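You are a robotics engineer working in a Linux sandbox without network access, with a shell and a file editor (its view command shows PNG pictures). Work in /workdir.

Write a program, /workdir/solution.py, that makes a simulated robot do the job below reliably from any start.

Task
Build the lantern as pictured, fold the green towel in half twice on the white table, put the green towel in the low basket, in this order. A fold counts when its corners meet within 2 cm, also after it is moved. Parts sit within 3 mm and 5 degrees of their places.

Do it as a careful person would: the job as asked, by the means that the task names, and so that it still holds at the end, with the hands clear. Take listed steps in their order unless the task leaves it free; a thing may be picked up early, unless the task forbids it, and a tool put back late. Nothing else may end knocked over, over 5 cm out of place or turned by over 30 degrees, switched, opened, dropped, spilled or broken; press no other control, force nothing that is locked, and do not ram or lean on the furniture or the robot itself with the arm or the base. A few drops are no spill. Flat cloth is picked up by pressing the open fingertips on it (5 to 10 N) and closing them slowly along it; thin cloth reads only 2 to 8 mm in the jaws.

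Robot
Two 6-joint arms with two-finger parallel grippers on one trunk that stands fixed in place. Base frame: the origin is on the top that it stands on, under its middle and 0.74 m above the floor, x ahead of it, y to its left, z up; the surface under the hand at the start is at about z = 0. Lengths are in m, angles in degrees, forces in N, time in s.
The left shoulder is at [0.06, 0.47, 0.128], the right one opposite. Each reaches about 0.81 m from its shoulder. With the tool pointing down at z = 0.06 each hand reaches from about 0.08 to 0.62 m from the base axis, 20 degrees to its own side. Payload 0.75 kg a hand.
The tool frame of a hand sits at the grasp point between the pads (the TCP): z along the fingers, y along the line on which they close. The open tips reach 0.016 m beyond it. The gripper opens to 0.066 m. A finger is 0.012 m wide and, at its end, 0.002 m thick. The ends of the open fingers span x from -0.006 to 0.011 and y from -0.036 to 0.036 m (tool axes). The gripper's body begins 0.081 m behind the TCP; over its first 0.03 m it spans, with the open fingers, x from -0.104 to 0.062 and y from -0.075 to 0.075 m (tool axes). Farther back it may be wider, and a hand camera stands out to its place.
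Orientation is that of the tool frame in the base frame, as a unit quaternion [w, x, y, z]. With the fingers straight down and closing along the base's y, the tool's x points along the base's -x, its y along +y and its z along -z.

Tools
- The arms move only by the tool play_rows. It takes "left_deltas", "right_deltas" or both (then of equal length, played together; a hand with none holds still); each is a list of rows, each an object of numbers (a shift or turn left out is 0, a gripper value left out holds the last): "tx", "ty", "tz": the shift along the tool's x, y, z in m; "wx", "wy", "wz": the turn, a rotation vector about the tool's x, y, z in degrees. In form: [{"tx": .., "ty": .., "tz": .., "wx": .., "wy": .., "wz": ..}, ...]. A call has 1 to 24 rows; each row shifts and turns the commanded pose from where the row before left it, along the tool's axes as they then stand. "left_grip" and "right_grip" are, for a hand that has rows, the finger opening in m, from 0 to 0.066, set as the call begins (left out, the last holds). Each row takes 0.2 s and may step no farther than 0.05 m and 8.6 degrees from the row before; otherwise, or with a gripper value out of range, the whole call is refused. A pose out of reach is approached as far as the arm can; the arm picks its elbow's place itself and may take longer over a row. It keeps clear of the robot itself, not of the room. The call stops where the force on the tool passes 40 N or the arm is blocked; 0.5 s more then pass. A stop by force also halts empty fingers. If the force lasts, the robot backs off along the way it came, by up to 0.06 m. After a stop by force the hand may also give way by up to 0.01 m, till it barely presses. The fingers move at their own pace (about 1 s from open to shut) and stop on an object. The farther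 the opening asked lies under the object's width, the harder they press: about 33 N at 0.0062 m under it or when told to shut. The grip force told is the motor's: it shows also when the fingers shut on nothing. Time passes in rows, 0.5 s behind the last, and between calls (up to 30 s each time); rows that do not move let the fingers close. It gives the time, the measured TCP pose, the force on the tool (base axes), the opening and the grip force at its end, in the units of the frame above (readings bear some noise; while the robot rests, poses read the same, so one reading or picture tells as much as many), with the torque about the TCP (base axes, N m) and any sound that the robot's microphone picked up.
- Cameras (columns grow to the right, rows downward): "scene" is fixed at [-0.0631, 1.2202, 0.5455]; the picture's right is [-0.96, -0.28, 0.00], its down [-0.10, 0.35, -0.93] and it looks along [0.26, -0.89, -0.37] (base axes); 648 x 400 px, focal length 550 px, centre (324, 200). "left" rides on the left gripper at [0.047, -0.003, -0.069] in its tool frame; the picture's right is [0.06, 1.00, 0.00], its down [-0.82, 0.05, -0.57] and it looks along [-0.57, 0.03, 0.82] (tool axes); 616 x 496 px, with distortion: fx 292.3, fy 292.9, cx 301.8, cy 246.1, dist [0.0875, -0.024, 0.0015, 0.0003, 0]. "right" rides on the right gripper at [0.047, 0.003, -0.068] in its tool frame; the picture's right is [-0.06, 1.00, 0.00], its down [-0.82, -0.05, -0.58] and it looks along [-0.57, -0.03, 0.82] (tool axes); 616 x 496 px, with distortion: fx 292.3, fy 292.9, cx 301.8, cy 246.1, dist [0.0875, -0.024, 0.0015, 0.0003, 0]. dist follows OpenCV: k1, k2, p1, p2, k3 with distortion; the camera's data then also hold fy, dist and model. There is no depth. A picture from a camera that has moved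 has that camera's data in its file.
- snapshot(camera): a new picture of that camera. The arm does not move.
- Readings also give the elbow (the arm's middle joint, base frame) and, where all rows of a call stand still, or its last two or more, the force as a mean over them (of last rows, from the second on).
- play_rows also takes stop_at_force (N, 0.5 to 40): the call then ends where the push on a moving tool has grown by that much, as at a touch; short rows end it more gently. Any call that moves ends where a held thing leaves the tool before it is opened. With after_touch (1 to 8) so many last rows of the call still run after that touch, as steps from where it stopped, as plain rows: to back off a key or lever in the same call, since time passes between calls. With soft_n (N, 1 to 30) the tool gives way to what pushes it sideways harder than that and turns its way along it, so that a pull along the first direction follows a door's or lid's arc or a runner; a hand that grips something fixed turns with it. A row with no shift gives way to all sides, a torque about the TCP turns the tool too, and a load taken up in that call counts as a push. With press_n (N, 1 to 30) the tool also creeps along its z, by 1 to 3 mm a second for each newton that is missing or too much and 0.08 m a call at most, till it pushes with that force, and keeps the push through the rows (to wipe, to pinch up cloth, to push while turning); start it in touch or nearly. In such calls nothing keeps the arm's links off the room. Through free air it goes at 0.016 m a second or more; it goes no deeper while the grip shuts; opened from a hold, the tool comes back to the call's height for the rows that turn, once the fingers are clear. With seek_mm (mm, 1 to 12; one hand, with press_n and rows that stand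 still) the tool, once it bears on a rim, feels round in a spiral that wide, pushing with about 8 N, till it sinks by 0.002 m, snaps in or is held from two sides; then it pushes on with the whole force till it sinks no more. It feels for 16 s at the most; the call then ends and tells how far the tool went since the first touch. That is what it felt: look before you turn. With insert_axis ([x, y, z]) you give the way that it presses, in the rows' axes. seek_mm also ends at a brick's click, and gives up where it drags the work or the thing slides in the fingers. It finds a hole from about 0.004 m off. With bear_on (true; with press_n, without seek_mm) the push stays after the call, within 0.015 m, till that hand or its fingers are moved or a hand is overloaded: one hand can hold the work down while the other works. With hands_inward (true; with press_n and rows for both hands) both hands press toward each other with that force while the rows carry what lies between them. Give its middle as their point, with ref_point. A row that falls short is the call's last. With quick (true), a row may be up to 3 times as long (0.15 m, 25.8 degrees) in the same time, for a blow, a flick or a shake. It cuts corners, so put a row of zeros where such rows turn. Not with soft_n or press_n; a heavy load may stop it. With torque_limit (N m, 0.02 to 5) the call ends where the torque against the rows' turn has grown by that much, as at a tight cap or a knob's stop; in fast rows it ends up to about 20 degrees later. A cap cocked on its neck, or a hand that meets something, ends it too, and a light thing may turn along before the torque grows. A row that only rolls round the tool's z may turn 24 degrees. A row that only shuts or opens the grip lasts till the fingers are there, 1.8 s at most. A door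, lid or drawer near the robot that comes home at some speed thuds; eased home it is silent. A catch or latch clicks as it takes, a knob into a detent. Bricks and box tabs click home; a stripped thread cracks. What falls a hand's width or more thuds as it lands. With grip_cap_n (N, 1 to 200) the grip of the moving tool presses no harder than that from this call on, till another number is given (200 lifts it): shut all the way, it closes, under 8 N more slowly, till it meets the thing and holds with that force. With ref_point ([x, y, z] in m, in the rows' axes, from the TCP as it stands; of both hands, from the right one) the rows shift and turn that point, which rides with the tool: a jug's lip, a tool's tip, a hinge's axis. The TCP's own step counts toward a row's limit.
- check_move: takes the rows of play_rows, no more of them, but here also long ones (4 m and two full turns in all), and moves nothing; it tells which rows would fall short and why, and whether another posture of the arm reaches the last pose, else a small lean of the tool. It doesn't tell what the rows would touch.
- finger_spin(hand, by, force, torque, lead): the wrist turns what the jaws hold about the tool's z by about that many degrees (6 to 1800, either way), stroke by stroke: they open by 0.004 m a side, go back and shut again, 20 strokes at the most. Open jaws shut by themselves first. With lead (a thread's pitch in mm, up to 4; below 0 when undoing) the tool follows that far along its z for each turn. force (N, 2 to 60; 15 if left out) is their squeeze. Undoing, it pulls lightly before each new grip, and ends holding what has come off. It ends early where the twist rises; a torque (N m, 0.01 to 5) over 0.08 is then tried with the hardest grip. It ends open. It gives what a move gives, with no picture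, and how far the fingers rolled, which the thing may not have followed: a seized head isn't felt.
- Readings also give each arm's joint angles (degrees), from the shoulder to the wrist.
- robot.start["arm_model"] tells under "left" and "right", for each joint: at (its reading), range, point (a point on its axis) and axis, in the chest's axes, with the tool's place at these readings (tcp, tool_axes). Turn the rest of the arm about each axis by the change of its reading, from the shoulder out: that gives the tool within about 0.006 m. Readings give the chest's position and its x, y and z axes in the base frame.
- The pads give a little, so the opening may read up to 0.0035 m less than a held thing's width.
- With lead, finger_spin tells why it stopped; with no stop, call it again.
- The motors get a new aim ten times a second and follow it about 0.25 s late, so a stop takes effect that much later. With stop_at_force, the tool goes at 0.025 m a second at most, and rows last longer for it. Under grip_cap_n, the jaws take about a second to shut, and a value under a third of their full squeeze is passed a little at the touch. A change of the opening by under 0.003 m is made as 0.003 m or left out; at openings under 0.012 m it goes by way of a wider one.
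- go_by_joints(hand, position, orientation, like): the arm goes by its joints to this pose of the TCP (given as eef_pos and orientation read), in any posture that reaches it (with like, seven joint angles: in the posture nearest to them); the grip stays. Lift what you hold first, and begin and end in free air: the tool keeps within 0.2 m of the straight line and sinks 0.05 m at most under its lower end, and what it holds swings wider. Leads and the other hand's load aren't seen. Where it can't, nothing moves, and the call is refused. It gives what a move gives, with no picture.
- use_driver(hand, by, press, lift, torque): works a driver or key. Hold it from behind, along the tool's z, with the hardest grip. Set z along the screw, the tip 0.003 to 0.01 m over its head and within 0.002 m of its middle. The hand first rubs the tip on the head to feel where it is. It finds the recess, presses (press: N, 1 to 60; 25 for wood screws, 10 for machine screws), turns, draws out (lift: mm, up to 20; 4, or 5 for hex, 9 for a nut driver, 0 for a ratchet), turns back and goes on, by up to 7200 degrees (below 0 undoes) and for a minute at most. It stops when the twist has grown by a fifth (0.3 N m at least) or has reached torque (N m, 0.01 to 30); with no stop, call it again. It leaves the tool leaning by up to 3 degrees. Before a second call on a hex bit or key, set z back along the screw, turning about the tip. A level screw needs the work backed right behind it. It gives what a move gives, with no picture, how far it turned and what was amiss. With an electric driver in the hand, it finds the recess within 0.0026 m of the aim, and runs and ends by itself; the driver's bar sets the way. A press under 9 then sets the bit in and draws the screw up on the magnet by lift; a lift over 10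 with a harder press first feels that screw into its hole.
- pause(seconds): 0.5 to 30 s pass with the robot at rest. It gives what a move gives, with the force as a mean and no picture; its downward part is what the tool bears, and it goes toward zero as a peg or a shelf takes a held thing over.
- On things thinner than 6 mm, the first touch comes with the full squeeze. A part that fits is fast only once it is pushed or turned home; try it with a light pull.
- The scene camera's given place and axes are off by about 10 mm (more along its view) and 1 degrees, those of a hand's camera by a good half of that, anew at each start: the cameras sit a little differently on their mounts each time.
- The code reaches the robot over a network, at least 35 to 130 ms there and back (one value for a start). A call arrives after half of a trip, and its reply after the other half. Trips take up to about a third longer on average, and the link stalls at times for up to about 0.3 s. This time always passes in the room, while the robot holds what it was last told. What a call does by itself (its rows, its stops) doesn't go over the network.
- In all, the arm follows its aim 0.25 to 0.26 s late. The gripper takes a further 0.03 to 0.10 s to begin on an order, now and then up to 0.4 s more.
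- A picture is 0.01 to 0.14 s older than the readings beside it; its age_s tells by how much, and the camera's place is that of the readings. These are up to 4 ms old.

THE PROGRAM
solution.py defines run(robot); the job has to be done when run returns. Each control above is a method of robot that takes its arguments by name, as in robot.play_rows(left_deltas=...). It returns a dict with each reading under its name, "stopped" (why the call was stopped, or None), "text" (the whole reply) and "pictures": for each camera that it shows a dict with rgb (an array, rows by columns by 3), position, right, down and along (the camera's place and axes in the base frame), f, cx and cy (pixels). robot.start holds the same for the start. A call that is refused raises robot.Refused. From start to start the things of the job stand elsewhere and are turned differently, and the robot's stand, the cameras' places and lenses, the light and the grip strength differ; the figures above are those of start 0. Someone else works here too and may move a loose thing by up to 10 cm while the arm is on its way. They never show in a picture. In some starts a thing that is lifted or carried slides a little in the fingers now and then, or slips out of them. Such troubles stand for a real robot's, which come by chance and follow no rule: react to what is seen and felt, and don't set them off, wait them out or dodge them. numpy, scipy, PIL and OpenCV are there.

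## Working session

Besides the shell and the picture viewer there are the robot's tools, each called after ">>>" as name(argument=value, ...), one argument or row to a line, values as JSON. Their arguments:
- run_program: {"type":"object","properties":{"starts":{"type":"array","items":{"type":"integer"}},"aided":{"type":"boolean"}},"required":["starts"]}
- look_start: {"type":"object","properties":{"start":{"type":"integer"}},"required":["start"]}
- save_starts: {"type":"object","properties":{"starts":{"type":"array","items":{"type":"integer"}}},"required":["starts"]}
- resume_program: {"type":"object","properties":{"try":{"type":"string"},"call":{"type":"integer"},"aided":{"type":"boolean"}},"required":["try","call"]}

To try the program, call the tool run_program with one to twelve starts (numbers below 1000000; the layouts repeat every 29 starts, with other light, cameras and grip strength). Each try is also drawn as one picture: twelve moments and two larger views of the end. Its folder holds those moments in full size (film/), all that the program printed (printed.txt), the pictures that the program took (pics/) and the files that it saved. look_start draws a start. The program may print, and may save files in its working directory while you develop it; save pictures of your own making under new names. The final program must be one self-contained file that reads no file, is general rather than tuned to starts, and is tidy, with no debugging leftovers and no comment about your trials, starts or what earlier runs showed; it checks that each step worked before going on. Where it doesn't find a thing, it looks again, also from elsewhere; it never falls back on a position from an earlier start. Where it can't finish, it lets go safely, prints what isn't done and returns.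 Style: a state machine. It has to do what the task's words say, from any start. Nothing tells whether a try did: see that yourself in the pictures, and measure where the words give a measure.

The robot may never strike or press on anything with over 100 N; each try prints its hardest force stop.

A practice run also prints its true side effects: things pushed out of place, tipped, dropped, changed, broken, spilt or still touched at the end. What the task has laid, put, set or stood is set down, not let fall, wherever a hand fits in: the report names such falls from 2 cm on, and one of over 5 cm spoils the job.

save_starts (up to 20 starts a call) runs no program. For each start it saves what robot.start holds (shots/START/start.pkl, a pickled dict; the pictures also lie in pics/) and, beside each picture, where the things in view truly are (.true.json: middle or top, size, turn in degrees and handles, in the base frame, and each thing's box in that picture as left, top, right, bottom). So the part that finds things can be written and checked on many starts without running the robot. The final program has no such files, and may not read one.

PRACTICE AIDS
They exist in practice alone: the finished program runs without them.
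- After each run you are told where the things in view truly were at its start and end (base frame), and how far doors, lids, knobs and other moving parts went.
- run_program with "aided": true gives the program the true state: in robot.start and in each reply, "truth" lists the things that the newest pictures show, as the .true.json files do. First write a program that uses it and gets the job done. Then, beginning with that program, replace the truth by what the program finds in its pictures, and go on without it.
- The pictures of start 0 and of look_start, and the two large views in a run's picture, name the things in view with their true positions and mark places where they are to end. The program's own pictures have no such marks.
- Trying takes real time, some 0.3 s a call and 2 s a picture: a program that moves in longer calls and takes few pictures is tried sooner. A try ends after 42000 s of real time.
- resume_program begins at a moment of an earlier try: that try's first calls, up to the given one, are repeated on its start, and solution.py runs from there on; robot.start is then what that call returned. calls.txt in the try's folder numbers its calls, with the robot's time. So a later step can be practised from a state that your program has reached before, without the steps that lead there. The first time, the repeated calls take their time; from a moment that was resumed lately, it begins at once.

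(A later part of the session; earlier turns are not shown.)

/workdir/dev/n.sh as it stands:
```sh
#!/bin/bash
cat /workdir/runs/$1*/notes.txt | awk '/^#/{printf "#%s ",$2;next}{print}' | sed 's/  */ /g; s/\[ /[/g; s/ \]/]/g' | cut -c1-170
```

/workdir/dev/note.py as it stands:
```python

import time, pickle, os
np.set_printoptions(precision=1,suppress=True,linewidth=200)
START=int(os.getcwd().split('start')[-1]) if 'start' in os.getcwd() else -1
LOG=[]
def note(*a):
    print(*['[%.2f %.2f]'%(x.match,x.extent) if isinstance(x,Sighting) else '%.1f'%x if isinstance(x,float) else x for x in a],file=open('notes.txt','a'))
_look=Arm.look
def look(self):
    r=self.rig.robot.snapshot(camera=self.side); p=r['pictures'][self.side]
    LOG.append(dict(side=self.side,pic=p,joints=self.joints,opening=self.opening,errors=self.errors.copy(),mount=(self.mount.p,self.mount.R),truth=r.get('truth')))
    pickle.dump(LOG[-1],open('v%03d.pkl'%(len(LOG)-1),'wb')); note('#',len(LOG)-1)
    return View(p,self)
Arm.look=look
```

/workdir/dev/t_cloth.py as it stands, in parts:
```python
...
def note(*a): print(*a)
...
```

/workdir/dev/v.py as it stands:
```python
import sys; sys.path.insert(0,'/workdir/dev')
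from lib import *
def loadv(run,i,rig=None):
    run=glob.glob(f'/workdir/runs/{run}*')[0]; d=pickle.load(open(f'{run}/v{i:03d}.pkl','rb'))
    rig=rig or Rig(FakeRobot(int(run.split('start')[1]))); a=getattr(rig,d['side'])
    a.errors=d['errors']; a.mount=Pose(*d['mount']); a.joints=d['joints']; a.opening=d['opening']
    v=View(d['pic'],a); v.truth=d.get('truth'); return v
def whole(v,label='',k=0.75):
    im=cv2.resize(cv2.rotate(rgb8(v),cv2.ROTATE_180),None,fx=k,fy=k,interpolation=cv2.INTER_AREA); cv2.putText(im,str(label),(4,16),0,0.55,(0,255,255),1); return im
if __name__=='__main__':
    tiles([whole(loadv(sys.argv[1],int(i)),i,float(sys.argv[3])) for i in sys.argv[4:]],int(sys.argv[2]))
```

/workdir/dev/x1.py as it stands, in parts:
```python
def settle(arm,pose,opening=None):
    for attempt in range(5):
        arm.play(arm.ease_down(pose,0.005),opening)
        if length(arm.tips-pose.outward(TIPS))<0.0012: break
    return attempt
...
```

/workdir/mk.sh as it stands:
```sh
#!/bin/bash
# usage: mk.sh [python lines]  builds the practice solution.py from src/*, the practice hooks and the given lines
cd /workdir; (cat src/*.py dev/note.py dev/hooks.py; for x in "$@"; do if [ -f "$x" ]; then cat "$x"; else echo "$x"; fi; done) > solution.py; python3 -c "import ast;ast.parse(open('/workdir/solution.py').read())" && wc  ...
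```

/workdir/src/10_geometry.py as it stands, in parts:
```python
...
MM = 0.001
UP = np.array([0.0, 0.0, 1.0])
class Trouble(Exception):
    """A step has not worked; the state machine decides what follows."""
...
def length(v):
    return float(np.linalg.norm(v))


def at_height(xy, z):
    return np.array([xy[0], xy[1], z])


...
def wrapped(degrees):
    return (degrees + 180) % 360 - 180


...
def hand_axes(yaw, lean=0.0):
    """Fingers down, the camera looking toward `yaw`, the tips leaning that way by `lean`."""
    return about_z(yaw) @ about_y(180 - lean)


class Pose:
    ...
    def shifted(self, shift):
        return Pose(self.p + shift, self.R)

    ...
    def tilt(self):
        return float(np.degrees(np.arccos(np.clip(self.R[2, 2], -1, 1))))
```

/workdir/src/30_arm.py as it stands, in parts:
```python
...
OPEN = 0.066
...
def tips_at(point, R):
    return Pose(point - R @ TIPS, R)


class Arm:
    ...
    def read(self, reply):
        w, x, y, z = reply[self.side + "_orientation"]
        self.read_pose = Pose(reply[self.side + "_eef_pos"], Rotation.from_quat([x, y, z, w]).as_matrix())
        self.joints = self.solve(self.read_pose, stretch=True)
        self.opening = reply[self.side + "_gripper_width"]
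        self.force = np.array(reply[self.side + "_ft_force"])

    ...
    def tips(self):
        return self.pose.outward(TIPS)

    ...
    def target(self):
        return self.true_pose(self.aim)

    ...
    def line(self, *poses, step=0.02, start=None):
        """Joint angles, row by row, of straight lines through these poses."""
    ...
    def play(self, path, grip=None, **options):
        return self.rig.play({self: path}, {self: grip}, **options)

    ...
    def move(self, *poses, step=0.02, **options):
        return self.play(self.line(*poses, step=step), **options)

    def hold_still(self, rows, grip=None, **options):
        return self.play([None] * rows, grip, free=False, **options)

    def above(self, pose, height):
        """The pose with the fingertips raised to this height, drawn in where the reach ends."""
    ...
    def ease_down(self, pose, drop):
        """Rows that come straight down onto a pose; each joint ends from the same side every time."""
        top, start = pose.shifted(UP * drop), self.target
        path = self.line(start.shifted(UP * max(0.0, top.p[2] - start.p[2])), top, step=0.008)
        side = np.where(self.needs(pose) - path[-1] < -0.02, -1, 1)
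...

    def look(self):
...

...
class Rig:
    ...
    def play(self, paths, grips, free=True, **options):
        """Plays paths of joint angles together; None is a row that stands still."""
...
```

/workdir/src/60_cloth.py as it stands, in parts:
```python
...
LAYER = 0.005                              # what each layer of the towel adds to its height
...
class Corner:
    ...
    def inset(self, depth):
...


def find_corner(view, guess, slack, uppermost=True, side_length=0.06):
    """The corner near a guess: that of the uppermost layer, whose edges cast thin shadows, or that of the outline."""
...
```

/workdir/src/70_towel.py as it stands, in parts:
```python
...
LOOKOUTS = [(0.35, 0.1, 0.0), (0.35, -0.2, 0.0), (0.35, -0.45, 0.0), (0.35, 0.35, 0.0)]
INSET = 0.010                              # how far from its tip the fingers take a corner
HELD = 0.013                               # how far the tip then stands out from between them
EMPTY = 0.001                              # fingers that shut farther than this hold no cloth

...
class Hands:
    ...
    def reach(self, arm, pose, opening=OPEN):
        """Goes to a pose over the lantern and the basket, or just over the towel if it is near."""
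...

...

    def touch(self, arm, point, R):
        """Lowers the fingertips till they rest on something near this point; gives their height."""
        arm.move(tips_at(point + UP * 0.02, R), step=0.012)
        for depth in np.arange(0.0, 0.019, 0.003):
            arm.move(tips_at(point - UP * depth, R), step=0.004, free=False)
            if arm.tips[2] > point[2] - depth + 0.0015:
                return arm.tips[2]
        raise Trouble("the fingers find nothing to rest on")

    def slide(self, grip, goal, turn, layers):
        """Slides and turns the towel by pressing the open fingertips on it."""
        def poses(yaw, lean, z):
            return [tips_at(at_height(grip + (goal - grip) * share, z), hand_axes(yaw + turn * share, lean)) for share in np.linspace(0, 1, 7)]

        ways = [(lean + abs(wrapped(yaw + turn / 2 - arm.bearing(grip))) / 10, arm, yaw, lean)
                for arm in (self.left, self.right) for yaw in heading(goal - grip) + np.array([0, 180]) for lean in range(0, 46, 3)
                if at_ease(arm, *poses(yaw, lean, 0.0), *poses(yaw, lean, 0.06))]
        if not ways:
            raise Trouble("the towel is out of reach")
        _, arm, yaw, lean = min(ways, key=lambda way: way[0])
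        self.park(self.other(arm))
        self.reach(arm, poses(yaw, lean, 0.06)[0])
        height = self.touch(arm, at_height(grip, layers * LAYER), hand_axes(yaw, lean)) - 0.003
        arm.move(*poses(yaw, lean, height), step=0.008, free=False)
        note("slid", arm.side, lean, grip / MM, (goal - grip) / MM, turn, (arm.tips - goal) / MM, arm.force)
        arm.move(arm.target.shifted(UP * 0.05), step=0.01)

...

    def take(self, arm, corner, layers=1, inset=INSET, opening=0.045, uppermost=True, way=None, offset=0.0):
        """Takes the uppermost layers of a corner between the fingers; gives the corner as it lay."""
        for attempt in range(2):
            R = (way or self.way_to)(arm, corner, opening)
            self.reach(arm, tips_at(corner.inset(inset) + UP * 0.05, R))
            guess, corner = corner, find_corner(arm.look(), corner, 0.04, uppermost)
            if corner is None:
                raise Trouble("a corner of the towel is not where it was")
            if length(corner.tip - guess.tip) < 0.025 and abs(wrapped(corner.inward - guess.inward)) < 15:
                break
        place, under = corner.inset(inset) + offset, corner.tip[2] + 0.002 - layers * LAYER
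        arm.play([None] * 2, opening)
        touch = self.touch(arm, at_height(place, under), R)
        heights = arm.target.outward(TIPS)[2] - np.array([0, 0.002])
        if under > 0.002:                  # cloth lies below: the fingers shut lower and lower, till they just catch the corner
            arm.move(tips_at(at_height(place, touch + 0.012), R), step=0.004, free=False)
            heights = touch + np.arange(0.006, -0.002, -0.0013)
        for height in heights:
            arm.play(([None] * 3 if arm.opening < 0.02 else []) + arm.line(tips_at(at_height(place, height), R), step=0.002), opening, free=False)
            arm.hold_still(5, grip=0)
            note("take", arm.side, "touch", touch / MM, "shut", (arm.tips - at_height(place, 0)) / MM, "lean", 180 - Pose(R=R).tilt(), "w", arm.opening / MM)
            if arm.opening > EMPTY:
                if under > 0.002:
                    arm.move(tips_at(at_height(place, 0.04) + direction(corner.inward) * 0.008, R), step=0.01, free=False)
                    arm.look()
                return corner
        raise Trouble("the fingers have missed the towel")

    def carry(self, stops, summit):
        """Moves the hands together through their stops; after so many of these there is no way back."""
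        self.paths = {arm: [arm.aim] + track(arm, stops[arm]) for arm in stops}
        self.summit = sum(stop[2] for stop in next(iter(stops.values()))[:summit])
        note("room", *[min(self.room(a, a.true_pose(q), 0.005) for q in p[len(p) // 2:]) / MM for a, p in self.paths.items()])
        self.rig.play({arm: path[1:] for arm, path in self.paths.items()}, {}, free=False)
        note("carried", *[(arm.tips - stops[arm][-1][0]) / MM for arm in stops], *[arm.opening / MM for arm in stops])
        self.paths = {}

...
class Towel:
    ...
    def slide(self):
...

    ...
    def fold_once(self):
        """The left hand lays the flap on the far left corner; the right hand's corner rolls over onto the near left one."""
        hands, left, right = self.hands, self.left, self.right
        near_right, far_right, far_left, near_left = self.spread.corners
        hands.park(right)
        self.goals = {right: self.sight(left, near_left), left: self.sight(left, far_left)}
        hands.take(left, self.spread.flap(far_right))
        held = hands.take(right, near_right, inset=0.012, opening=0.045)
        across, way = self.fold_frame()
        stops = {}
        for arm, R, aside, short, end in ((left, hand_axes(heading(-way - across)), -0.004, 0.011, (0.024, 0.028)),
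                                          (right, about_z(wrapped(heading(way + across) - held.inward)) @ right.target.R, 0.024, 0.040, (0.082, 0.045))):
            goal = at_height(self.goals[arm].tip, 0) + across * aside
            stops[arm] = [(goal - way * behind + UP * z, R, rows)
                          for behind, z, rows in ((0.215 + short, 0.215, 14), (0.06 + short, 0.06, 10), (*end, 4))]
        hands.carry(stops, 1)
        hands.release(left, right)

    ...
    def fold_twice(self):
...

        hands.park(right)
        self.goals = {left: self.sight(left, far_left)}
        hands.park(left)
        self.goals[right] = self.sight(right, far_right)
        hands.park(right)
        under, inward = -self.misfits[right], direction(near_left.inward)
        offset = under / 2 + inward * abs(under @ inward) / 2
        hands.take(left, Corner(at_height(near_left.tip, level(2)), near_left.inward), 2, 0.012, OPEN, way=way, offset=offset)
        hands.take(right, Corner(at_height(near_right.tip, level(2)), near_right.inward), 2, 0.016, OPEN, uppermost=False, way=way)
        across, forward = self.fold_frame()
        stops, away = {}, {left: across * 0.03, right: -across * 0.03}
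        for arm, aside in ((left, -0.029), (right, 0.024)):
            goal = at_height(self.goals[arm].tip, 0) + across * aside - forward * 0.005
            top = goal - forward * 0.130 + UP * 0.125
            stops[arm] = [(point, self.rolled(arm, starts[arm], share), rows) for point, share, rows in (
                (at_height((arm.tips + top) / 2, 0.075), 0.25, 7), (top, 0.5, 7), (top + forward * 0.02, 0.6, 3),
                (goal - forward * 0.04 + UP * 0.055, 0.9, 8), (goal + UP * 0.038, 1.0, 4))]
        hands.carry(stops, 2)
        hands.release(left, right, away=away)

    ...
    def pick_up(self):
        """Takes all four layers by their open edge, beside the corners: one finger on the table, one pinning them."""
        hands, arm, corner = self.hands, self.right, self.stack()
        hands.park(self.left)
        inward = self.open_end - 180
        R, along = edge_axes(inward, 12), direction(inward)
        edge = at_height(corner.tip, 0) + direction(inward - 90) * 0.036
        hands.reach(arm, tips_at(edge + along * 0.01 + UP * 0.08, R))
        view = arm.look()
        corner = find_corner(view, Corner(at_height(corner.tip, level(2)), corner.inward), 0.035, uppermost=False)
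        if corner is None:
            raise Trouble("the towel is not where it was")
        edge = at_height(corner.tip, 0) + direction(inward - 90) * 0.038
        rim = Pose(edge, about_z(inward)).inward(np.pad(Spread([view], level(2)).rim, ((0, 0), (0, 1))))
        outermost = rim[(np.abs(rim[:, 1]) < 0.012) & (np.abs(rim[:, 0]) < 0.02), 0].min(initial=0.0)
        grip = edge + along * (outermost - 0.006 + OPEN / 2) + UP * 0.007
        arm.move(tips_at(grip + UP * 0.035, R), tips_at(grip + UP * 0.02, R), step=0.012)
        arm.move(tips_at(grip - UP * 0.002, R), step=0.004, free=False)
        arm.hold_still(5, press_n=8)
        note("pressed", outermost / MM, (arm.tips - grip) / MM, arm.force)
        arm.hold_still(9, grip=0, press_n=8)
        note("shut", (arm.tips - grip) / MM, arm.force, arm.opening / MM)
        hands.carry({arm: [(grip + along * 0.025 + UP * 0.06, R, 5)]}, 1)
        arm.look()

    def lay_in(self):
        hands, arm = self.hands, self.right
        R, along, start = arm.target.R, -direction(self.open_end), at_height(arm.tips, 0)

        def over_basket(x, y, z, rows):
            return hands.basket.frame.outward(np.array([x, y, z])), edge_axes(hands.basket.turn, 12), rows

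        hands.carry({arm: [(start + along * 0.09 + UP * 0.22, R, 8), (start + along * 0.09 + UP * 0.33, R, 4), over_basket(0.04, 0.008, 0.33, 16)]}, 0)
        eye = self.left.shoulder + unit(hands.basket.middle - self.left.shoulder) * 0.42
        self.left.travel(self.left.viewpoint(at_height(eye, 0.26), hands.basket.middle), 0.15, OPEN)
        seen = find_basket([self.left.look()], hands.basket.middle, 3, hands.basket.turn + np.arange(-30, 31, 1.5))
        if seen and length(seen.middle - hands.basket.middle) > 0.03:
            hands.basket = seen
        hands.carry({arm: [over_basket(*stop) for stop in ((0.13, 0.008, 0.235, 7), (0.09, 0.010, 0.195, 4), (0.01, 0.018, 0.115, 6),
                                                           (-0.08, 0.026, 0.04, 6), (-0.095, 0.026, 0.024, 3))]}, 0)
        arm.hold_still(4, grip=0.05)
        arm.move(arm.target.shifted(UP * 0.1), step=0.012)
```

```bash
cd /workdir; dev/n.sh 067 | grep -v way | sed 's/| rel.*| out.* top/top/' | cut -c1-150
```

```text
#0 corner [411.2 -65.8] 183.2 93.2 0.88 0.87
prof 12.0:-0.0(2) 10.5:+0.6(2) 9.0:-1.0(1) 7.5:-0.1(2) 6.0:-0.5(3) 4.5:+0.4(2) 3.0:+0.7(3) 1.5:+2.1(4) 0.0:+3.1(5)
take left 2 inset 18.0 surface 3.6 at [0.8 -0.4 4.9] w 3.5
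#1 w 3.5
TRUTH 229,-336,3 380,-224,8 519,116,3 406,-52,43 top 58 open 0.80
#2 corner [412.2 -63.8] 183.2 96.2 0.86 0.80
take left 2 inset 18.0 surface 3.6 at [0.7 -0.3 3.5] w 3.1
#3 w 3.1
TRUTH 229,-336,3 380,-223,8 519,116,3 401,-45,46 top 60 open 0.80
#4 corner [415.2 -57.8] 187.7 97.7 0.85 0.81
take left 0 inset 18.0 surface 3.6 at [0.7 0.8 1.5] w 2.7
#5 w 2.7
TRUTH 231,-333,3 380,-215,8 517,112,3 401,-38,48 top 61 open 0.77
#6 corner [422.2 -45.8] 193.7 100.7 0.84 0.66
take left 2 inset 18.0 surface 3.6 at [0.9 -0.2 1.5] w 6.6
#7 w 6.2
TRUTH 232,-314,3 383,-197,8 505,72,3 406,-30,73 top 74 open 0.68
#8 corner [391.2 -40.8] 195.2 126.2 0.81 0.54
take left 1 inset 18.0 surface 3.6 at [1.5 -2.2 1.] w 7.0
#9 w 6.6
TRUTH 233,-315,3 383,-197,8 517,76,4 380,-29,79 top 79 open 0.70
TRUTH 233,-315,3 383,-197,8 522,78,3 395,-50,48 top 53 open 0.71
#10 corner [377.5 -199.6] -345.5 -435.5 0.81 0.83
prof 12.0:+0.2(4) 10.5:+0.4(2) 9.0:-0.5(3) 7.5:-0.7(3) 6.0:-0.7(4) 4.5:-0.1(3) 3.0:+0.9(5) 1.5:+2.0(6) 0.0:+3.3(8)
take right 1 inset 18.0 surface 3.5 at [-0.7 -0.1 5.2] w 5.5
#11 w 5.5
TRUTH 229,-321,3 391,-198,46 522,78,3 393,-52,47 top 59 open 0.71
#12 corner [375.5 -199.6] -357.5 -435.5 0.75 0.80
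take right 0 inset 18.0 surface 3.5 at [0.5 -0.4 3.5] w 3.9
#13 w 3.9
TRUTH 229,-321,3 385,-203,56 522,78,3 393,-52,47 top 63 open 0.71
#14 corner [375.5 -201.6] -354.5 -435.5 0.78 0.81
take right 1 inset 18.0 surface 3.5 at [0.2 0.5 1.2] w 6.6
#15 w 6.6
TRUTH 273,-332,3 385,-206,59 522,80,3 405,-64,36 top 66 open 0.67
#16 corner [377.5 -199.6] -347.0 -431.0 0.76 0.66
take right 0 inset 18.0 surface 3.5 at [1. 0.4 0.9] w 6.6
#17 w 6.2
TRUTH 315,-337,3 388,-200,65 522,74,3 410,-79,35 top 79 open 0.63
#18 corner [352.5 -223.6] -338.0 -431.0 0.77 0.33
take right 0 inset 18.0 surface 3.5 at [1.2 0.7 0.1] w 6.6
#19 w 6.6
TRUTH 385,-325,3 389,-207,78 525,46,3 408,-108,35 top 93 open 0.56
TRUTH 388,-325,3 378,-212,57 525,46,3 408,-108,33 top 62 open 0.57
== end None call 326 real 0
```

```bash
cd /workdir; for d in runs/031*; do echo $d $(stat -c %y $d/ck000.pkl | cut -c12-19) $(stat -c %y $d/film.png | cut -c12-19) $(grep "== end" $d/notes.txt); done; python3 dev/v.py 067 4 0.55 0 1 5 7 10 11 13 15
```

```text
runs/031_start101 20:19:56 00:00:00 == end None call 238 real 552
runs/031_start104 20:19:56 00:00:00 == end None call 151 real 379
runs/031_start105 20:19:56 00:00:00 == end None call 248 real 587
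runs/031_start106 20:19:55 00:00:00 == end None call 230 real 519
runs/031_start107 20:19:55 00:00:00 == end None call 143 real 358
runs/031_start108 20:20:11 00:00:00 == end None call 162 real 394
runs/031_start109 20:19:55 00:00:00 == end None call 157 real 397
runs/031_start110 20:20:11 00:00:00 == end None call 190 real 433
```

View /workdir/out/m.png

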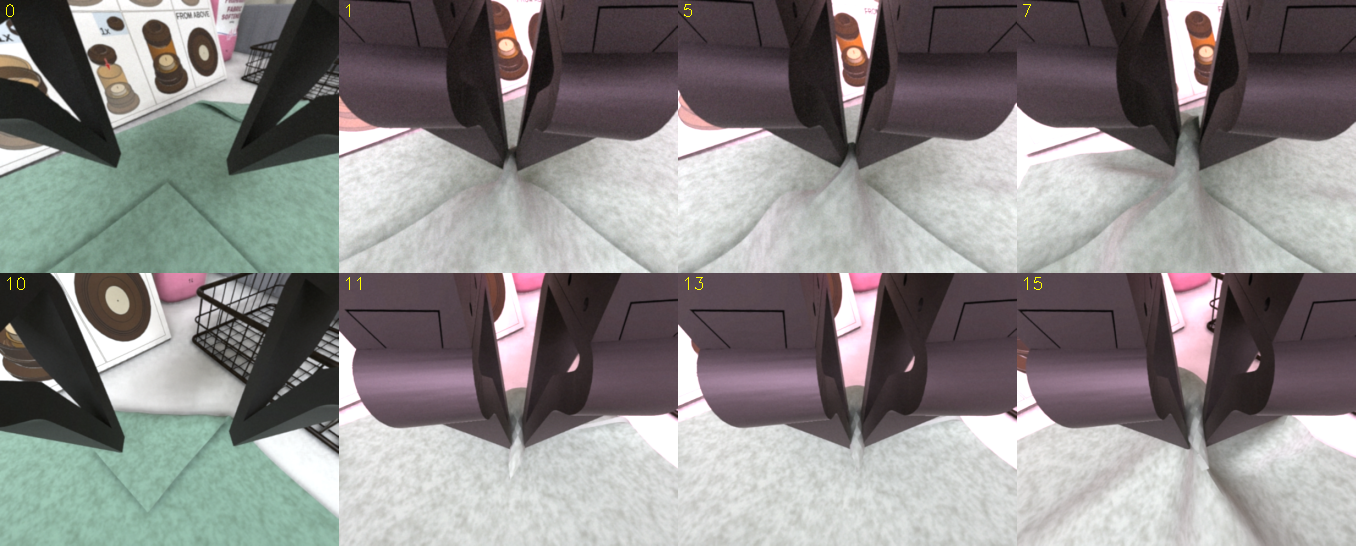

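```bash
cd /workdir; python3 - <<'E'
s=open('src/70_towel.py').read()
def rep(a,b,n=1):
    global s
    assert s.count(a)>=1,a
    s=s.replace(a,b,n)
def block(a,b,new):
    global s
    i=s.index(a); j=s.index(b,i); s=s[:i]+new+s[j:]
rep('INSET = 0.010 ','INSET = 0.018 ')
rep('''HELD = 0.013                               # how far the tip then stands out from between them
''','')
block('    def touch(','    def slide(','''    def settle(self, arm, point, R, opening=None):
        """Brings the fingertips to rest at a point in free air, from above."""
        for attempt in range(5):
            arm.play(arm.ease_down(tips_at(point, R), 0.005), opening)
            if length(arm.tips - point) < 0.0012:
                break

    def touch(self, arm, point, R, opening=None):
        """Lowers the fingertips till they bear on something near this point; gives their height."""
        self.settle(arm, point + UP * 0.013, R, opening)
        for height in point[2] + np.arange(0.003, -0.016, -0.0015):
            arm.move(tips_at(at_height(point, height), R), step=0.003, free=False)
            if arm.tips[2] > height + 0.002:
                return arm.tips[2]
        raise Trouble("the fingers find nothing to rest on")

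''')
rep("hand_axes(yaw, lean)) - 0.003","hand_axes(yaw, lean)) - 0.0035")
block('    def take(','    def carry(','''    def take(self, arm, corner, layers=1, inset=INSET, opening=0.058, uppermost=True, way=None, offset=0.0):
        """Takes the uppermost layers of a corner between the fingers; gives the corner as it lay."""
        for attempt in range(2):
            R = (way or self.way_to)(arm, corner, opening)
            self.reach(arm, tips_at(corner.inset(inset) + UP * 0.05, R))
            guess, corner = corner, find_corner(arm.look(), corner, 0.04, uppermost)
            if corner is None:
                raise Trouble("a corner of the towel is not where it was")
            if length(corner.tip - guess.tip) < 0.025 and abs(wrapped(corner.inward - guess.inward)) < 15:
                break
        place, under = corner.inset(inset) + offset, corner.tip[2] + 0.002 - layers * LAYER
        touch, heights = self.touch(arm, at_height(place, under), R, opening), (-0.002, -0.004)
        if under > 0.002:                  # cloth lies below: the fingers shut just clear of it
            self.settle(arm, at_height(place, touch + 0.012), R)
            heights = (0.0045, 0.0032, 0.002)
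        for height in touch + np.array(heights):
            arm.play([None] * 3 * (arm.opening < 0.02) + arm.line(tips_at(at_height(place, height + 0.0005), R), step=0.002), opening, free=False)
            if under > 0.002 and arm.tips[2] > height + 0.0005:
                arm.move(arm.target.shifted(UP * (height - arm.tips[2])), step=0.0015, free=False)
            at = arm.tips - at_height(place, touch)
            arm.hold_still(5, grip=0)
            note("take", arm.side, "touch", touch / MM, "shut", at / MM, "lean", 180 - Pose(R=R).tilt(), "w", arm.opening / MM)
            if arm.opening > EMPTY:
                return corner
        raise Trouble("the fingers have missed the towel")

''')
rep('''    def carry(self, stops, summit):''','''    def carry(self, stops, summit, free=False):''')
rep('''for arm, path in self.paths.items()}, {}, free=False)''','''for arm, path in self.paths.items()}, {}, free=free)''')
rep("inset=0.012, opening=0.045)","inset=0.014, opening=0.05)")
rep("-0.004, 0.011, (0.024, 0.028))","-0.008, 0.017, (0.028, 0.028))")
rep("0.024, 0.040, (0.082, 0.045))","0.022, 0.040, (0.082, 0.045))")
rep('''2, 0.012, OPEN, way=way, offset=offset)''','''2, 0.019, OPEN, way=way, offset=offset)''')
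rep('''2, 0.016, OPEN, uppermost=False''','''2, 0.019, OPEN, uppermost=False''')
rep('''        for arm, aside in ((left, -0.029), (right, 0.024)):
            goal = at_height(self.goals[arm].tip, 0) + across * aside - forward * 0.005
''','''        held = inward * 0.019 + offset - under / 2
        note("held", held / MM, under / MM)
        for arm, aside, behind in ((left, held @ across - 0.017, held @ forward - 0.004), (right, 0.026, 0.007)):
            goal = at_height(self.goals[arm].tip, 0) + across * aside - forward * behind
''')
rep('''(grip + along * 0.025 + UP * 0.06, R, 5)]}, 1)''','''(grip + along * 0.025 + UP * 0.06, R, 5)]}, 1, free=True)''')
rep('''over_basket(0.04, 0.008, 0.33, 16)]}, 0)''','''over_basket(0.04, 0.008, 0.33, 16)]}, 0, free=True)''')
open('src/70_towel.py','w').write(s)
E
./mk.sh
```

```text
2022 solution.py
```

>>> run_program(
  starts=[114,115,116,117,118,119,120,121],
  aided=true,
)

```text
start 114: the program ran to its end; ended at 755 s after 400 calls; force stops 0; side effects: none; picture: runs/068_start114/film.png
truly, at the start (base frame, m): lantern foot middle [0.14, 0.176, 0.015], turned -114.0 degrees; lantern cup middle [0.246, 0.407, 0.007], turned -132.0 degrees; lantern tealight middle [0.393, 0.273, 0.009], turned -175.0 degrees; lantern glass middle [0.471, 0.173, 0.035], turned -94.0 degrees; lantern band middle [0.12, 0.298, 0.008], turned -161.0 degrees; lantern crown middle [0.375, 0.353, 0.013], turned -119.0 degrees; green towel middle [0.306, -0.111, 0.004], its own corners [[0.19, -0.354, 0.003], [0.322, -0.22, 0.008], [0.407, 0.138, 0.003], [0.334, -0.051, 0.008]], 81% lying open; white table top [0.35, -0.1, 0.0], turned -90.0 degrees; low basket top [0.377, -0.461, 0.004], turned -90.0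 degrees; leaflet middle [0.639, -0.08, 0.133], turned -93.0 degrees; low basket middle [0.377, -0.461, 0.034], turned -90.0 degrees; laundry powder box middle [0.7, 0.25, 0.118], turned -90.0 degrees
truly, at the end (base frame, m): lantern foot middle [0.434, 0.456, 0.015], turned -90.0 degrees; lantern glass middle [0.434, 0.457, 0.059], turned -150.0 degrees; lantern band middle [0.435, 0.457, 0.032], turned -144.0 degrees; lantern crown middle [0.433, 0.457, 0.1], turned -151.0 degrees; green towel middle [0.344, -0.475, 0.018], its own corners [[0.237, -0.398, 0.018], [0.237, -0.396, 0.012], [0.236, -0.412, 0.007], [0.255, -0.407, 0.026]], 28% lying open; white table top [0.35, -0.1, 0.0], turned -90.0 degrees; low basket top [0.377, -0.461, 0.004], turned -90.0 degrees; low basket middle [0.377, -0.461, 0.034], turned -90.0 degrees; parts bin middle [0.395, -0.66, 0.063], turned -90.0 degrees; lid middle [0.7, -0.45, 0.249], turned -90.0 degrees
truly, parts that move: washing machine start button slides from 0 (shut) to 2 (open) mm: -0 at the start, -0 to -0 on the way, -0 at the end
place_foot: stopped in row 4 (left hand): the held thing left the tool
pick_part: the cup has been moved

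start 115: the program ran to its end; ended at 869 s after 522 calls; force stops 0; side effects: white table bin was pushed out of place; picture: runs/068_start115/film.png
truly, at the start (base frame, m): lantern foot middle [0.198, 0.094, 0.015], turned -130.0 degrees; lantern cup middle [0.166, 0.304, 0.007], turned 25.0 degrees; lantern tealight middle [0.39, 0.308, 0.009], turned 101.0 degrees; lantern glass middle [0.399, 0.39, 0.035], turned -9.0 degrees; lantern band middle [0.545, 0.275, 0.008], turned -8.0 degrees; lantern crown middle [0.272, 0.411, 0.013], turned 103.0 degrees; green towel middle [0.371, -0.112, 0.004], its own corners [[0.237, -0.346, 0.003], [0.378, -0.221, 0.008], [0.489, 0.13, 0.003], [0.402, -0.053, 0.008]], 81% lying open; white table top [0.35, -0.1, 0.0], turned -90.0 degrees; low basket top [0.389, -0.456, 0.004], turned -88.0 degrees; low basket middle [0.389, -0.456, 0.034], turned -88.0 degrees; leaflet middle [0.65, -0.079, 0.133], turned -91.0 degrees; laundry powder box middle [0.7, 0.25, 0.118], turned -90.0 degrees; fabric softener middle [0.7, -0.45, 0.132], turned -90.0 degrees
truly, at the end (base frame, m): lantern foot middle [0.47, 0.491, 0.015], turned -157.0 degrees; lantern tealight middle [0.469, 0.491, 0.037], turned -31.0 degrees; lantern glass middle [0.47, 0.491, 0.059], turned -89.0 degrees; lantern band middle [0.462, 0.49, 0.093], turned -46.0 degrees; lantern crown middle [0.272, 0.411, 0.013], turned 103.0 degrees; green towel middle [0.371, -0.112, 0.004], its own corners [[0.237, -0.346, 0.003], [0.378, -0.221, 0.008], [0.489, 0.13, 0.003], [0.402, -0.053, 0.008]], 81% lying open; white table top [0.35, -0.1, 0.0], turned -90.0 degrees; low basket top [0.389, -0.456, 0.004], turned -88.0 degrees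; low basket middle [0.389, -0.456, 0.034], turned -88.0 degrees; parts bin middle [0.395, -0.66, 0.063], turned -90.0 degrees
truly, parts that move: washing machine start button slides from 0 (shut) to 2 (open) mm: -0 at the start, -0 to -0 on the way, -0 at the end
fit_part: the band is not held as it should be
put_back: stopped in row 1 (left hand): the held thing left the tool
check_part: the band does not sit in its place
pick_part: the band is not in sight
pick_part: the band is not in sight
pick_part: the band is not in sight
pick_part: the band is not in sight
pick_part: the band is not in sight
pick_part: the band is not in sight
pick_part: the band is not in sight
pick_part: the band is not in sight

start 116: the program ran to its end; ended at 738 s after 416 calls; force stops 0; side effects: none; picture: runs/068_start116/film.png
truly, at the start (base frame, m): lantern foot middle [0.202, 0.163, 0.015], turned 112.0 degrees; lantern tealight middle [0.357, 0.383, 0.009], turned 27.0 degrees; lantern glass middle [0.532, 0.204, 0.035], turned 68.0 degrees; lantern band middle [0.513, 0.323, 0.008], turned -103.0 degrees; lantern crown middle [0.386, 0.216, 0.013], turned -1.0 degrees; green towel middle [0.397, -0.118, 0.004], its own corners [[0.275, -0.356, 0.003], [0.409, -0.228, 0.008], [0.504, 0.129, 0.003], [0.426, -0.058, 0.008]], 81% lying open; white table top [0.35, -0.1, 0.0], turned -90.0 degrees; low basket top [0.383, -0.454, 0.004], turned -89.0 degrees; leaflet middle [0.645, -0.074, 0.133], turned -91.0 degrees; laundry powder box middle [0.7, 0.25, 0.118], turned -90.0 degrees; low basket middle [0.383, -0.454, 0.034], turned -89.0 degrees; parts bin middle [0.65, 0.46, 0.063], turned -90.0 degrees
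truly, at the end (base frame, m): lantern foot middle [0.436, 0.453, 0.015], turned 126.0 degrees; lantern glass middle [0.436, 0.453, 0.059], turned 25.0 degrees; lantern band middle [0.437, 0.454, 0.032], turned -66.0 degrees; lantern crown middle [0.436, 0.453, 0.1], turned -22.0 degrees; green towel middle [0.388, -0.448, 0.02], its own corners [[0.492, -0.362, 0.037], [0.27, -0.387, 0.028], [0.254, -0.391, 0.014], [0.269, -0.391, 0.044]], 30% lying open; white table top [0.35, -0.1, 0.0], turned -90.0 degrees; low basket top [0.383, -0.454, 0.004], turned -89.0 degrees; low basket middle [0.383, -0.454, 0.034], turned -89.0 degrees; parts bin middle [0.395, -0.66, 0.063], turned -90.0 degrees; lid middle [0.7, -0.45, 0.249], turned -90.0 degrees; washing machine start button middle [0.213, 0.745, 0.021], slid to -0.0 (shut 0.0, open 0.002); fabric softener middle [0.7, -0.45, 0.132], turned -90.0 degrees
truly, parts that move: washing machine start button slides from 0 (shut) to 2 (open) mm: -0 at the start, -0 to -0 on the way, -0 at the end; washing machine power button slides from 0 (shut) to 2 (open) mm: -0 at the start, -0 to -0 on the way, -0 at the end
pick_part: the fingers have missed the band
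pick_part: the crown has been moved

start 117: the program ran to its end; ended at 732 s after 409 calls; force stops 0; side effects: fresh towel is still touched; picture: runs/068_start117/film.png
truly, at the start (base frame, m): lantern foot middle [0.278, 0.164, 0.015], turned -119.0 degrees; lantern cup middle [0.156, 0.237, 0.007], turned 17.0 degrees; lantern tealight middle [0.168, 0.358, 0.009], turned 9.0 degrees; lantern glass middle [0.491, 0.194, 0.035], turned 159.0 degrees; lantern band middle [0.36, 0.308, 0.008], turned 86.0 degrees; lantern crown middle [0.021, 0.215, 0.013], turned 52.0 degrees; green towel middle [0.391, -0.103, 0.004], its own corners [[0.257, -0.337, 0.003], [0.398, -0.212, 0.008], [0.509, 0.139, 0.003], [0.422, -0.044, 0.008]], 81% lying open; white table top [0.35, -0.1, 0.0], turned -90.0 degrees; low basket top [0.365, -0.463, 0.004], turned -88.0 degrees; laundry powder box middle [0.7, 0.25, 0.118], turned -90.0 degrees; leaflet middle [0.645, -0.083, 0.133], turned -91.0 degrees; low basket middle [0.365, -0.463, 0.034], turned -88.0 degrees; parts bin middle [0.65, 0.46, 0.063], turned -90.0 degrees
truly, at the end (base frame, m): lantern foot middle [0.334, 0.432, 0.015], turned -71.0 degrees; lantern glass middle [0.333, 0.432, 0.059], turned 142.0 degrees; lantern band middle [0.334, 0.432, 0.032], turned 106.0 degrees; lantern crown middle [0.333, 0.432, 0.1], turned 143.0 degrees; green towel middle [0.354, 0.089, 0.012], its own corners [[0.399, 0.21, 0.016], [0.384, 0.219, 0.009], [0.387, 0.219, 0.003], [0.226, 0.081, 0.005]], 29% lying open; white table top [0.35, -0.1, 0.0], turned -90.0 degrees; low basket top [0.365, -0.463, 0.004], turned -88.0 degrees; leaflet middle [0.645, -0.083, 0.133], turned -91.0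 degrees; laundry powder box middle [0.7, 0.25, 0.118], turned -90.0 degrees; low basket middle [0.365, -0.463, 0.034], turned -88.0 degrees
truly, parts that move: washing machine start button slides from 0 (shut) to 2 (open) mm: -0 at the start, -0 to -0 on the way, -0 at the end
fold_twice: a corner of the towel is not where it was
fold_twice: a corner of the towel is not where it was

start 118: the program ran to its end; ended at 897 s after 505 calls; force stops 0; side effects: none; picture: runs/068_start118/film.png
truly, at the start (base frame, m): lantern foot middle [0.176, 0.269, 0.015], turned -8.0 degrees; lantern cup middle [0.418, 0.377, 0.007], turned -84.0 degrees; lantern tealight middle [0.264, 0.118, 0.009], turned -103.0 degrees; lantern glass middle [0.32, 0.317, 0.035], turned 168.0 degrees; lantern band middle [0.5, 0.286, 0.008], turned 100.0 degrees; lantern crown middle [0.318, 0.463, 0.013], turned -140.0 degrees; green towel middle [0.327, -0.092, 0.004], its own corners [[0.229, -0.343, 0.003], [0.35, -0.199, 0.008], [0.408, 0.164, 0.003], [0.349, -0.029, 0.008]], 81% lying open; white table top [0.35, -0.1, 0.0], turned -90.0 degrees; low basket top [0.388, -0.462, 0.004], turned -91.0 degrees; leaflet middle [0.626, -0.094, 0.133], turned -92.0 degrees; laundry powder box middle [0.7, 0.25, 0.118], turned -90.0 degrees
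truly, at the end (base frame, m): lantern foot middle [0.439, 0.486, 0.015], turned -45.0 degrees; lantern glass middle [0.439, 0.486, 0.059], turned 100.0 degrees; lantern band middle [0.439, 0.486, 0.032], turned 43.0 degrees; lantern crown middle [0.439, 0.487, 0.1], turned -135.0 degrees; green towel middle [0.371, -0.462, 0.02], its own corners [[0.254, -0.406, 0.031], [0.258, -0.416, 0.023], [0.268, -0.422, 0.022], [0.266, -0.413, 0.042]], 26% lying open; white table top [0.35, -0.1, 0.0], turned -90.0 degrees; low basket top [0.388, -0.462, 0.004], turned -91.0 degrees; low basket middle [0.388, -0.462, 0.034], turned -91.0 degrees; parts bin middle [0.395, -0.66, 0.063], turned -90.0 degrees; lid middle [0.7, -0.45, 0.249], turned -90.0 degrees
truly, parts that move: washing machine start button slides from 0 (shut) to 2 (open) mm: -0 at the start, -0 to -0 on the way, -0 at the end
pick_part: stopped in row 3 (left hand): the held thing left the tool
pick_part: the fingers have missed the band
pick_part: the fingers have missed the band
turn_corner: the fingers have missed the towel

start 119: the program ran to its end; ended at 680 s after 376 calls; force stops 0; side effects: none; picture: runs/068_start119/film.png
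truly, at the start (base frame, m): lantern foot middle [0.16, 0.188, 0.015], turned -140.0 degrees; lantern cup middle [0.196, 0.399, 0.007], turned -122.0 degrees; lantern tealight middle [0.301, 0.423, 0.009], turned 57.0 degrees; lantern glass middle [0.573, 0.171, 0.035], turned -159.0 degrees; lantern band middle [0.435, 0.294, 0.008], turned 22.0 degrees; lantern crown middle [0.373, 0.164, 0.013], turned -96.0 degrees; green towel middle [0.371, -0.112, 0.004], its own corners [[0.237, -0.346, 0.003], [0.378, -0.221, 0.008], [0.489, 0.13, 0.003], [0.402, -0.053, 0.008]], 81% lying open; white table top [0.35, -0.1, 0.0], turned -90.0 degrees; low basket top [0.398, -0.463, 0.004], turned -91.0 degrees; leaflet middle [0.647, -0.104, 0.133], turned -94.0 degrees; low basket middle [0.398, -0.463, 0.034], turned -91.0 degrees; laundry powder box middle [0.7, 0.25, 0.118], turned -90.0 degrees
truly, at the end (base frame, m): lantern foot middle [0.408, 0.433, 0.015], turned -75.0 degrees; lantern glass middle [0.408, 0.433, 0.059], turned -103.0 degrees; lantern band middle [0.408, 0.434, 0.032], turned 41.0 degrees; lantern crown middle [0.408, 0.434, 0.1], turned -57.0 degrees; green towel middle [0.389, -0.469, 0.02], its own corners [[0.245, -0.417, 0.007], [0.268, -0.409, 0.012], [0.273, -0.419, 0.007], [0.378, -0.553, 0.009]], 27% lying open; white table top [0.35, -0.1, 0.0], turned -90.0 degrees; low basket top [0.398, -0.463, 0.004], turned -91.0 degrees; low basket middle [0.398, -0.463, 0.034], turned -91.0 degrees; parts bin middle [0.395, -0.66, 0.063], turned -90.0 degrees; lid middle [0.7, -0.45, 0.249], turned -90.0 degrees; fabric softener middle [0.7, -0.45, 0.132], turned -90.0 degrees
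truly, parts that move: washing machine start button slides from 0 (shut) to 2 (open) mm: -0 at the start, -0 to -0 on the way, -0 at the end

start 120: the program ran to its end; ended at 701 s after 393 calls; force stops 0; side effects: none; picture: runs/068_start120/film.png
truly, at the start (base frame, m): lantern foot middle [0.289, 0.175, 0.015], turned -179.0 degrees; lantern cup middle [0.455, 0.324, 0.007], turned 58.0 degrees; lantern tealight middle [0.44, 0.204, 0.009], turned 66.0 degrees; lantern glass middle [0.55, 0.311, 0.035], turned 105.0 degrees; lantern band middle [0.069, 0.245, 0.008], turned 104.0 degrees; lantern crown middle [0.239, 0.35, 0.013], turned -5.0 degrees; green towel middle [0.405, -0.105, 0.004], its own corners [[0.269, -0.337, 0.003], [0.411, -0.214, 0.008], [0.526, 0.136, 0.003], [0.437, -0.046, 0.008]], 81% lying open; white table top [0.35, -0.1, 0.0], turned -90.0 degrees; laundry powder box middle [0.7, 0.25, 0.118], turned -90.0 degrees; leaflet middle [0.66, -0.116, 0.133], turned -89.0 degrees; parts bin middle [0.65, 0.46, 0.063], turned -90.0 degrees
truly, at the end (base frame, m): lantern foot middle [0.33, 0.428, 0.015], turned -132.0 degrees; lantern glass middle [0.331, 0.428, 0.059], turned 73.0 degrees; lantern band middle [0.332, 0.428, 0.032], turned -178.0 degrees; lantern crown middle [0.331, 0.429, 0.1], turned -11.0 degrees; green towel middle [0.448, -0.463, 0.019], its own corners [[0.462, -0.47, 0.025], [0.321, -0.408, 0.016], [0.335, -0.41, 0.011], [0.354, -0.403, 0.019]], 28% lying open; white table top [0.35, -0.1, 0.0], turned -90.0 degrees; low basket top [0.455, -0.468, 0.004], turned -91.0 degrees; low basket middle [0.455, -0.468, 0.034], turned -91.0 degrees; parts bin middle [0.395,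 -0.66, 0.063], turned -90.0 degrees; lid middle [0.7, -0.45, 0.249], turned -90.0 degrees; fabric softener middle [0.7, -0.45, 0.132], turned -90.0 degrees; parts bin middle [0.65, -0.66, 0.063], turned -90.0 degrees
truly, parts that move: washing machine start button slides from 0 (shut) to 2 (open) mm: -0 at the start, -0 to -0 on the way, -0 at the end
pick_part: a finger has come down on the glass
pick_part: stopped in row 5 (left hand): the held thing left the tool

start 121: the program ran to its end; ended at 796 s after 454 calls; force stops 0; side effects: fresh towel is still touched; picture: runs/068_start121/film.png
truly, at the start (base frame, m): lantern foot middle [0.224, 0.239, 0.015], turned 168.0 degrees; lantern cup middle [0.195, 0.448, 0.007], turned 112.0 degrees; lantern tealight middle [0.483, 0.372, 0.009], turned -81.0 degrees; lantern glass middle [0.462, 0.284, 0.035], turned 114.0 degrees; lantern band middle [0.557, 0.319, 0.008], turned -179.0 degrees; lantern crown middle [0.346, 0.543, 0.013], turned 6.0 degrees; green towel middle [0.371, -0.012, 0.004], its own corners [[0.237, -0.246, 0.003], [0.378, -0.121, 0.008], [0.489, 0.23, 0.003], [0.402, 0.047, 0.008]], 81% lying open; white table top [0.35, 0.0, 0.0], turned -90.0 degrees; low basket top [0.383, -0.358, 0.004], turned -89.0 degrees; leaflet middle [0.64, -0.022, 0.133], turned -95.0 degrees; low basket middle [0.383, -0.358, 0.034], turned -89.0 degrees; lid middle [0.7, -0.35, 0.249], turned -90.0 degrees
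truly, at the end (base frame, m): lantern foot middle [0.435, 0.468, 0.015], turned -157.0 degrees; lantern glass middle [0.434, 0.468, 0.059], turned 124.0 degrees; lantern band middle [0.435, 0.468, 0.032], turned -154.0 degrees; lantern crown middle [0.433, 0.468, 0.1], turned -8.0 degrees; green towel middle [0.361, 0.116, 0.013], its own corners [[0.422, 0.223, 0.015], [0.412, 0.232, 0.008], [0.403, 0.239, 0.003], [0.236, 0.106, 0.003]], 30% lying open; white table top [0.35, 0.0, 0.0], turned -90.0 degrees; low basket middle [0.383, -0.358, 0.034], turned -89.0 degrees; leaflet middle [0.64, -0.022, 0.133], turned -95.0 degrees; laundry powder box middle [0.7, 0.35, 0.118], turned -90.0 degrees
pick_part: the glass is not held as it should be
put_back: stopped in row 1 (left hand): the held thing left the tool
pick_part: the fingers have missed the band
pick_part: the fingers have missed the band
fold_twice: a corner of the towel is not where it was
fold_twice: a corner of the towel is not where it was
```

```bash
cd /workdir; cat > dev/st.py <<'E'
import sys,glob,re
# one line per start: corner misfits (c0,c1,c3 against c2) after each step, and the grips
for d in sorted(glob.glob('/workdir/runs/%s*'%sys.argv[1])):
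    st=''; out=[]; ws=[]
    for l in open(d+'/notes.txt'):
        l=re.sub(' +',' ',l).replace('[ ','[').replace(' ]',']')
        if l.startswith('=='): st=l.split()[1]; call=l.split()[-3]
        elif l.startswith('take'): ws.append(l.split()[1][0]+l.split()[-1])
        elif l.startswith('shut'): ws.append('w'+l.split()[-1])
        elif l.startswith('TROUBLE') and any(k in st for k in ('corner','towel','fold','half','quart','basket')): ws.append('!')
        elif l.startswith('misfit'): out.append('  seen'+l[l.index('['):].strip().replace('.',''))
        elif l.startswith('TRUTH'):
            r=[tuple(map(int,p.split(','))) for p in l.split('| rel ')[1].split(' |')[0].split()]
            top=l.split('top ')[1].split()[0]
            if st in('fold_once','mend_half'): t='e0 %d,%d e1 %d,%d'%(r[0][0]-r[2][0],r[0][1]-r[2][1],*r[1])
            elif st=='turn_corner': t='top '+top
            else: t=' '.join('%d,%d'%p for p in r)
            if st=='slide_towel' and max(map(abs,r[2]))>250: t=''
            out.append('\n   %s@%s %s %s'%(st,call,' '.join(ws),t) if t else ' slide'); ws=[]
    print(d.split('_')[-1],''.join(out))
E
python3 dev/st.py 068
```

```text
start114 
   turn_corner@196 l5.9 top 18 slide
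   fold_once@249 l0.0 l0.0 l4.2 r4.5 e0 24,20 e1 11,1  seen[23 22] [21 17]  seen[-4 1] [7 -6] slide
   fold_twice@325 l4.2 r6.2 9,-2 13,-2 12,-26  seen[-1 -28] [12 -32]
   slide_towel@362  3,9 3,13 23,7
   pick_up_towel@379 w13.7 -5,14 -7,22 5,4
   lay_in_basket@388  1,14 1,16 19,5
start115 
start116 
   turn_corner@201 l3.9 top 17 slide slide
   fold_once@266 l5.0 r5.0 e0 29,-30 e1 6,-24  seen[-1 0] [-4 -3]  seen[3 -25] [-1 -13] slide
   fold_twice@333 l2.5 r4.2 39,-61 10,-25 9,-31  seen[9 -30] [8 -29]
   slide_towel@375  66,22 28,5 21,-3
   pick_up_towel@395 w11.2 27,40 14,16 17,4
   lay_in_basket@404  238,29 16,4 15,0
start117 
   turn_corner@197 l3.8 top 18 slide
   fold_once@255 l3.8 r4.1 e0 21,11 e1 6,-11  seen[22 11] [21 6]  seen[0 -17] [0 -19]
   fold_twice@306 l3.2 r3.8 18,-16 9,-7 -169,-190  seen[12 -4] [3 4]
   slide_towel@342  17,-15 9,-6 -170,-193
   slide_towel@354  15,-16 8,-7 -190,-174
   fold_twice@367 l4.1 ! 21,-9 4,1 -175,-162
   let_go@384  20,-10 4,0 -183,-165
start118 
   turn_corner@206 l0.0 l0.0 l0.0 ! top 18
   let_go@229  -179,-507 -58,-363 -59,-193
   turn_corner@246 l0.0 l1.9 top 18
   turn_corner@283 l3.5 top 18 slide slide
   fold_once@362 l4.2 r4.2 e0 11,-2 e1 -3,-10  seen[14 -1] [13 -4]  seen[-4 -13] [-8 -9] slide
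   fold_twice@427 l6.4 r3.5 11,-5 3,-11 5,-13  seen[-4 -16] [-2 -12]
   slide_towel@466  6,9 11,1 14,1
   pick_up_towel@484 w11.8 -12,4 -5,-2 -1,-5
   lay_in_basket@493  -14,16 -10,6 -2,9
start119 
   turn_corner@193 l0.0 l5.1 top 18 slide
   fold_once@249 l3.7 r4.8 e0 26,10 e1 -2,-11  seen[24 10] [22 5]  seen[-4 -12] [-6 -10]
   fold_twice@296 l4.4 r5.5 -13,-13 1,-10 -141,-61  seen[2 3] [11 6]
   slide_towel@339  3,-14 10,-1 21,-154
   pick_up_towel@355 w9.0 -12,-16 -4,2 -37,-95
   lay_in_basket@364  -28,2 -5,10 105,-134
start120 
   turn_corner@193 l4.6 top 18 slide
   fold_once@253 l4.4 r4.6 e0 10,-1 e1 -1,-9  seen[11 1] [9 -1]  seen[-4 -10] [-5 -7] slide
   fold_twice@317 l5.1 r4.8 -54,-150 3,-9 18,-31  seen[19 -28] [14 -24]
   slide_towel@356  123,-100 9,0 40,0
   pick_up_towel@372 w10.0 62,-53 -6,6 8,11
   lay_in_basket@381  127,-60 -14,2 19,7
start121 
   turn_corner@207 l5.2 top 18 slide
   fold_once@276 l3.9 r5.3 e0 22,-8 e1 9,-13  seen[25 -9] [28 -11]  seen[4 -19] [6 -21] slide
   fold_twice@348 l3.9 r7.8 22,-20 18,-10 -165,-190  seen[6 -9] [-1 -6]
   slide_towel@383  22,-20 18,-10 -169,-189
   slide_towel@397  21,-22 18,-12 -181,-178
   fold_twice@409 l6.0 ! 33,-12 28,-3 -155,-130
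   let_go@426  30,-15 27,-5 -172,-155
```

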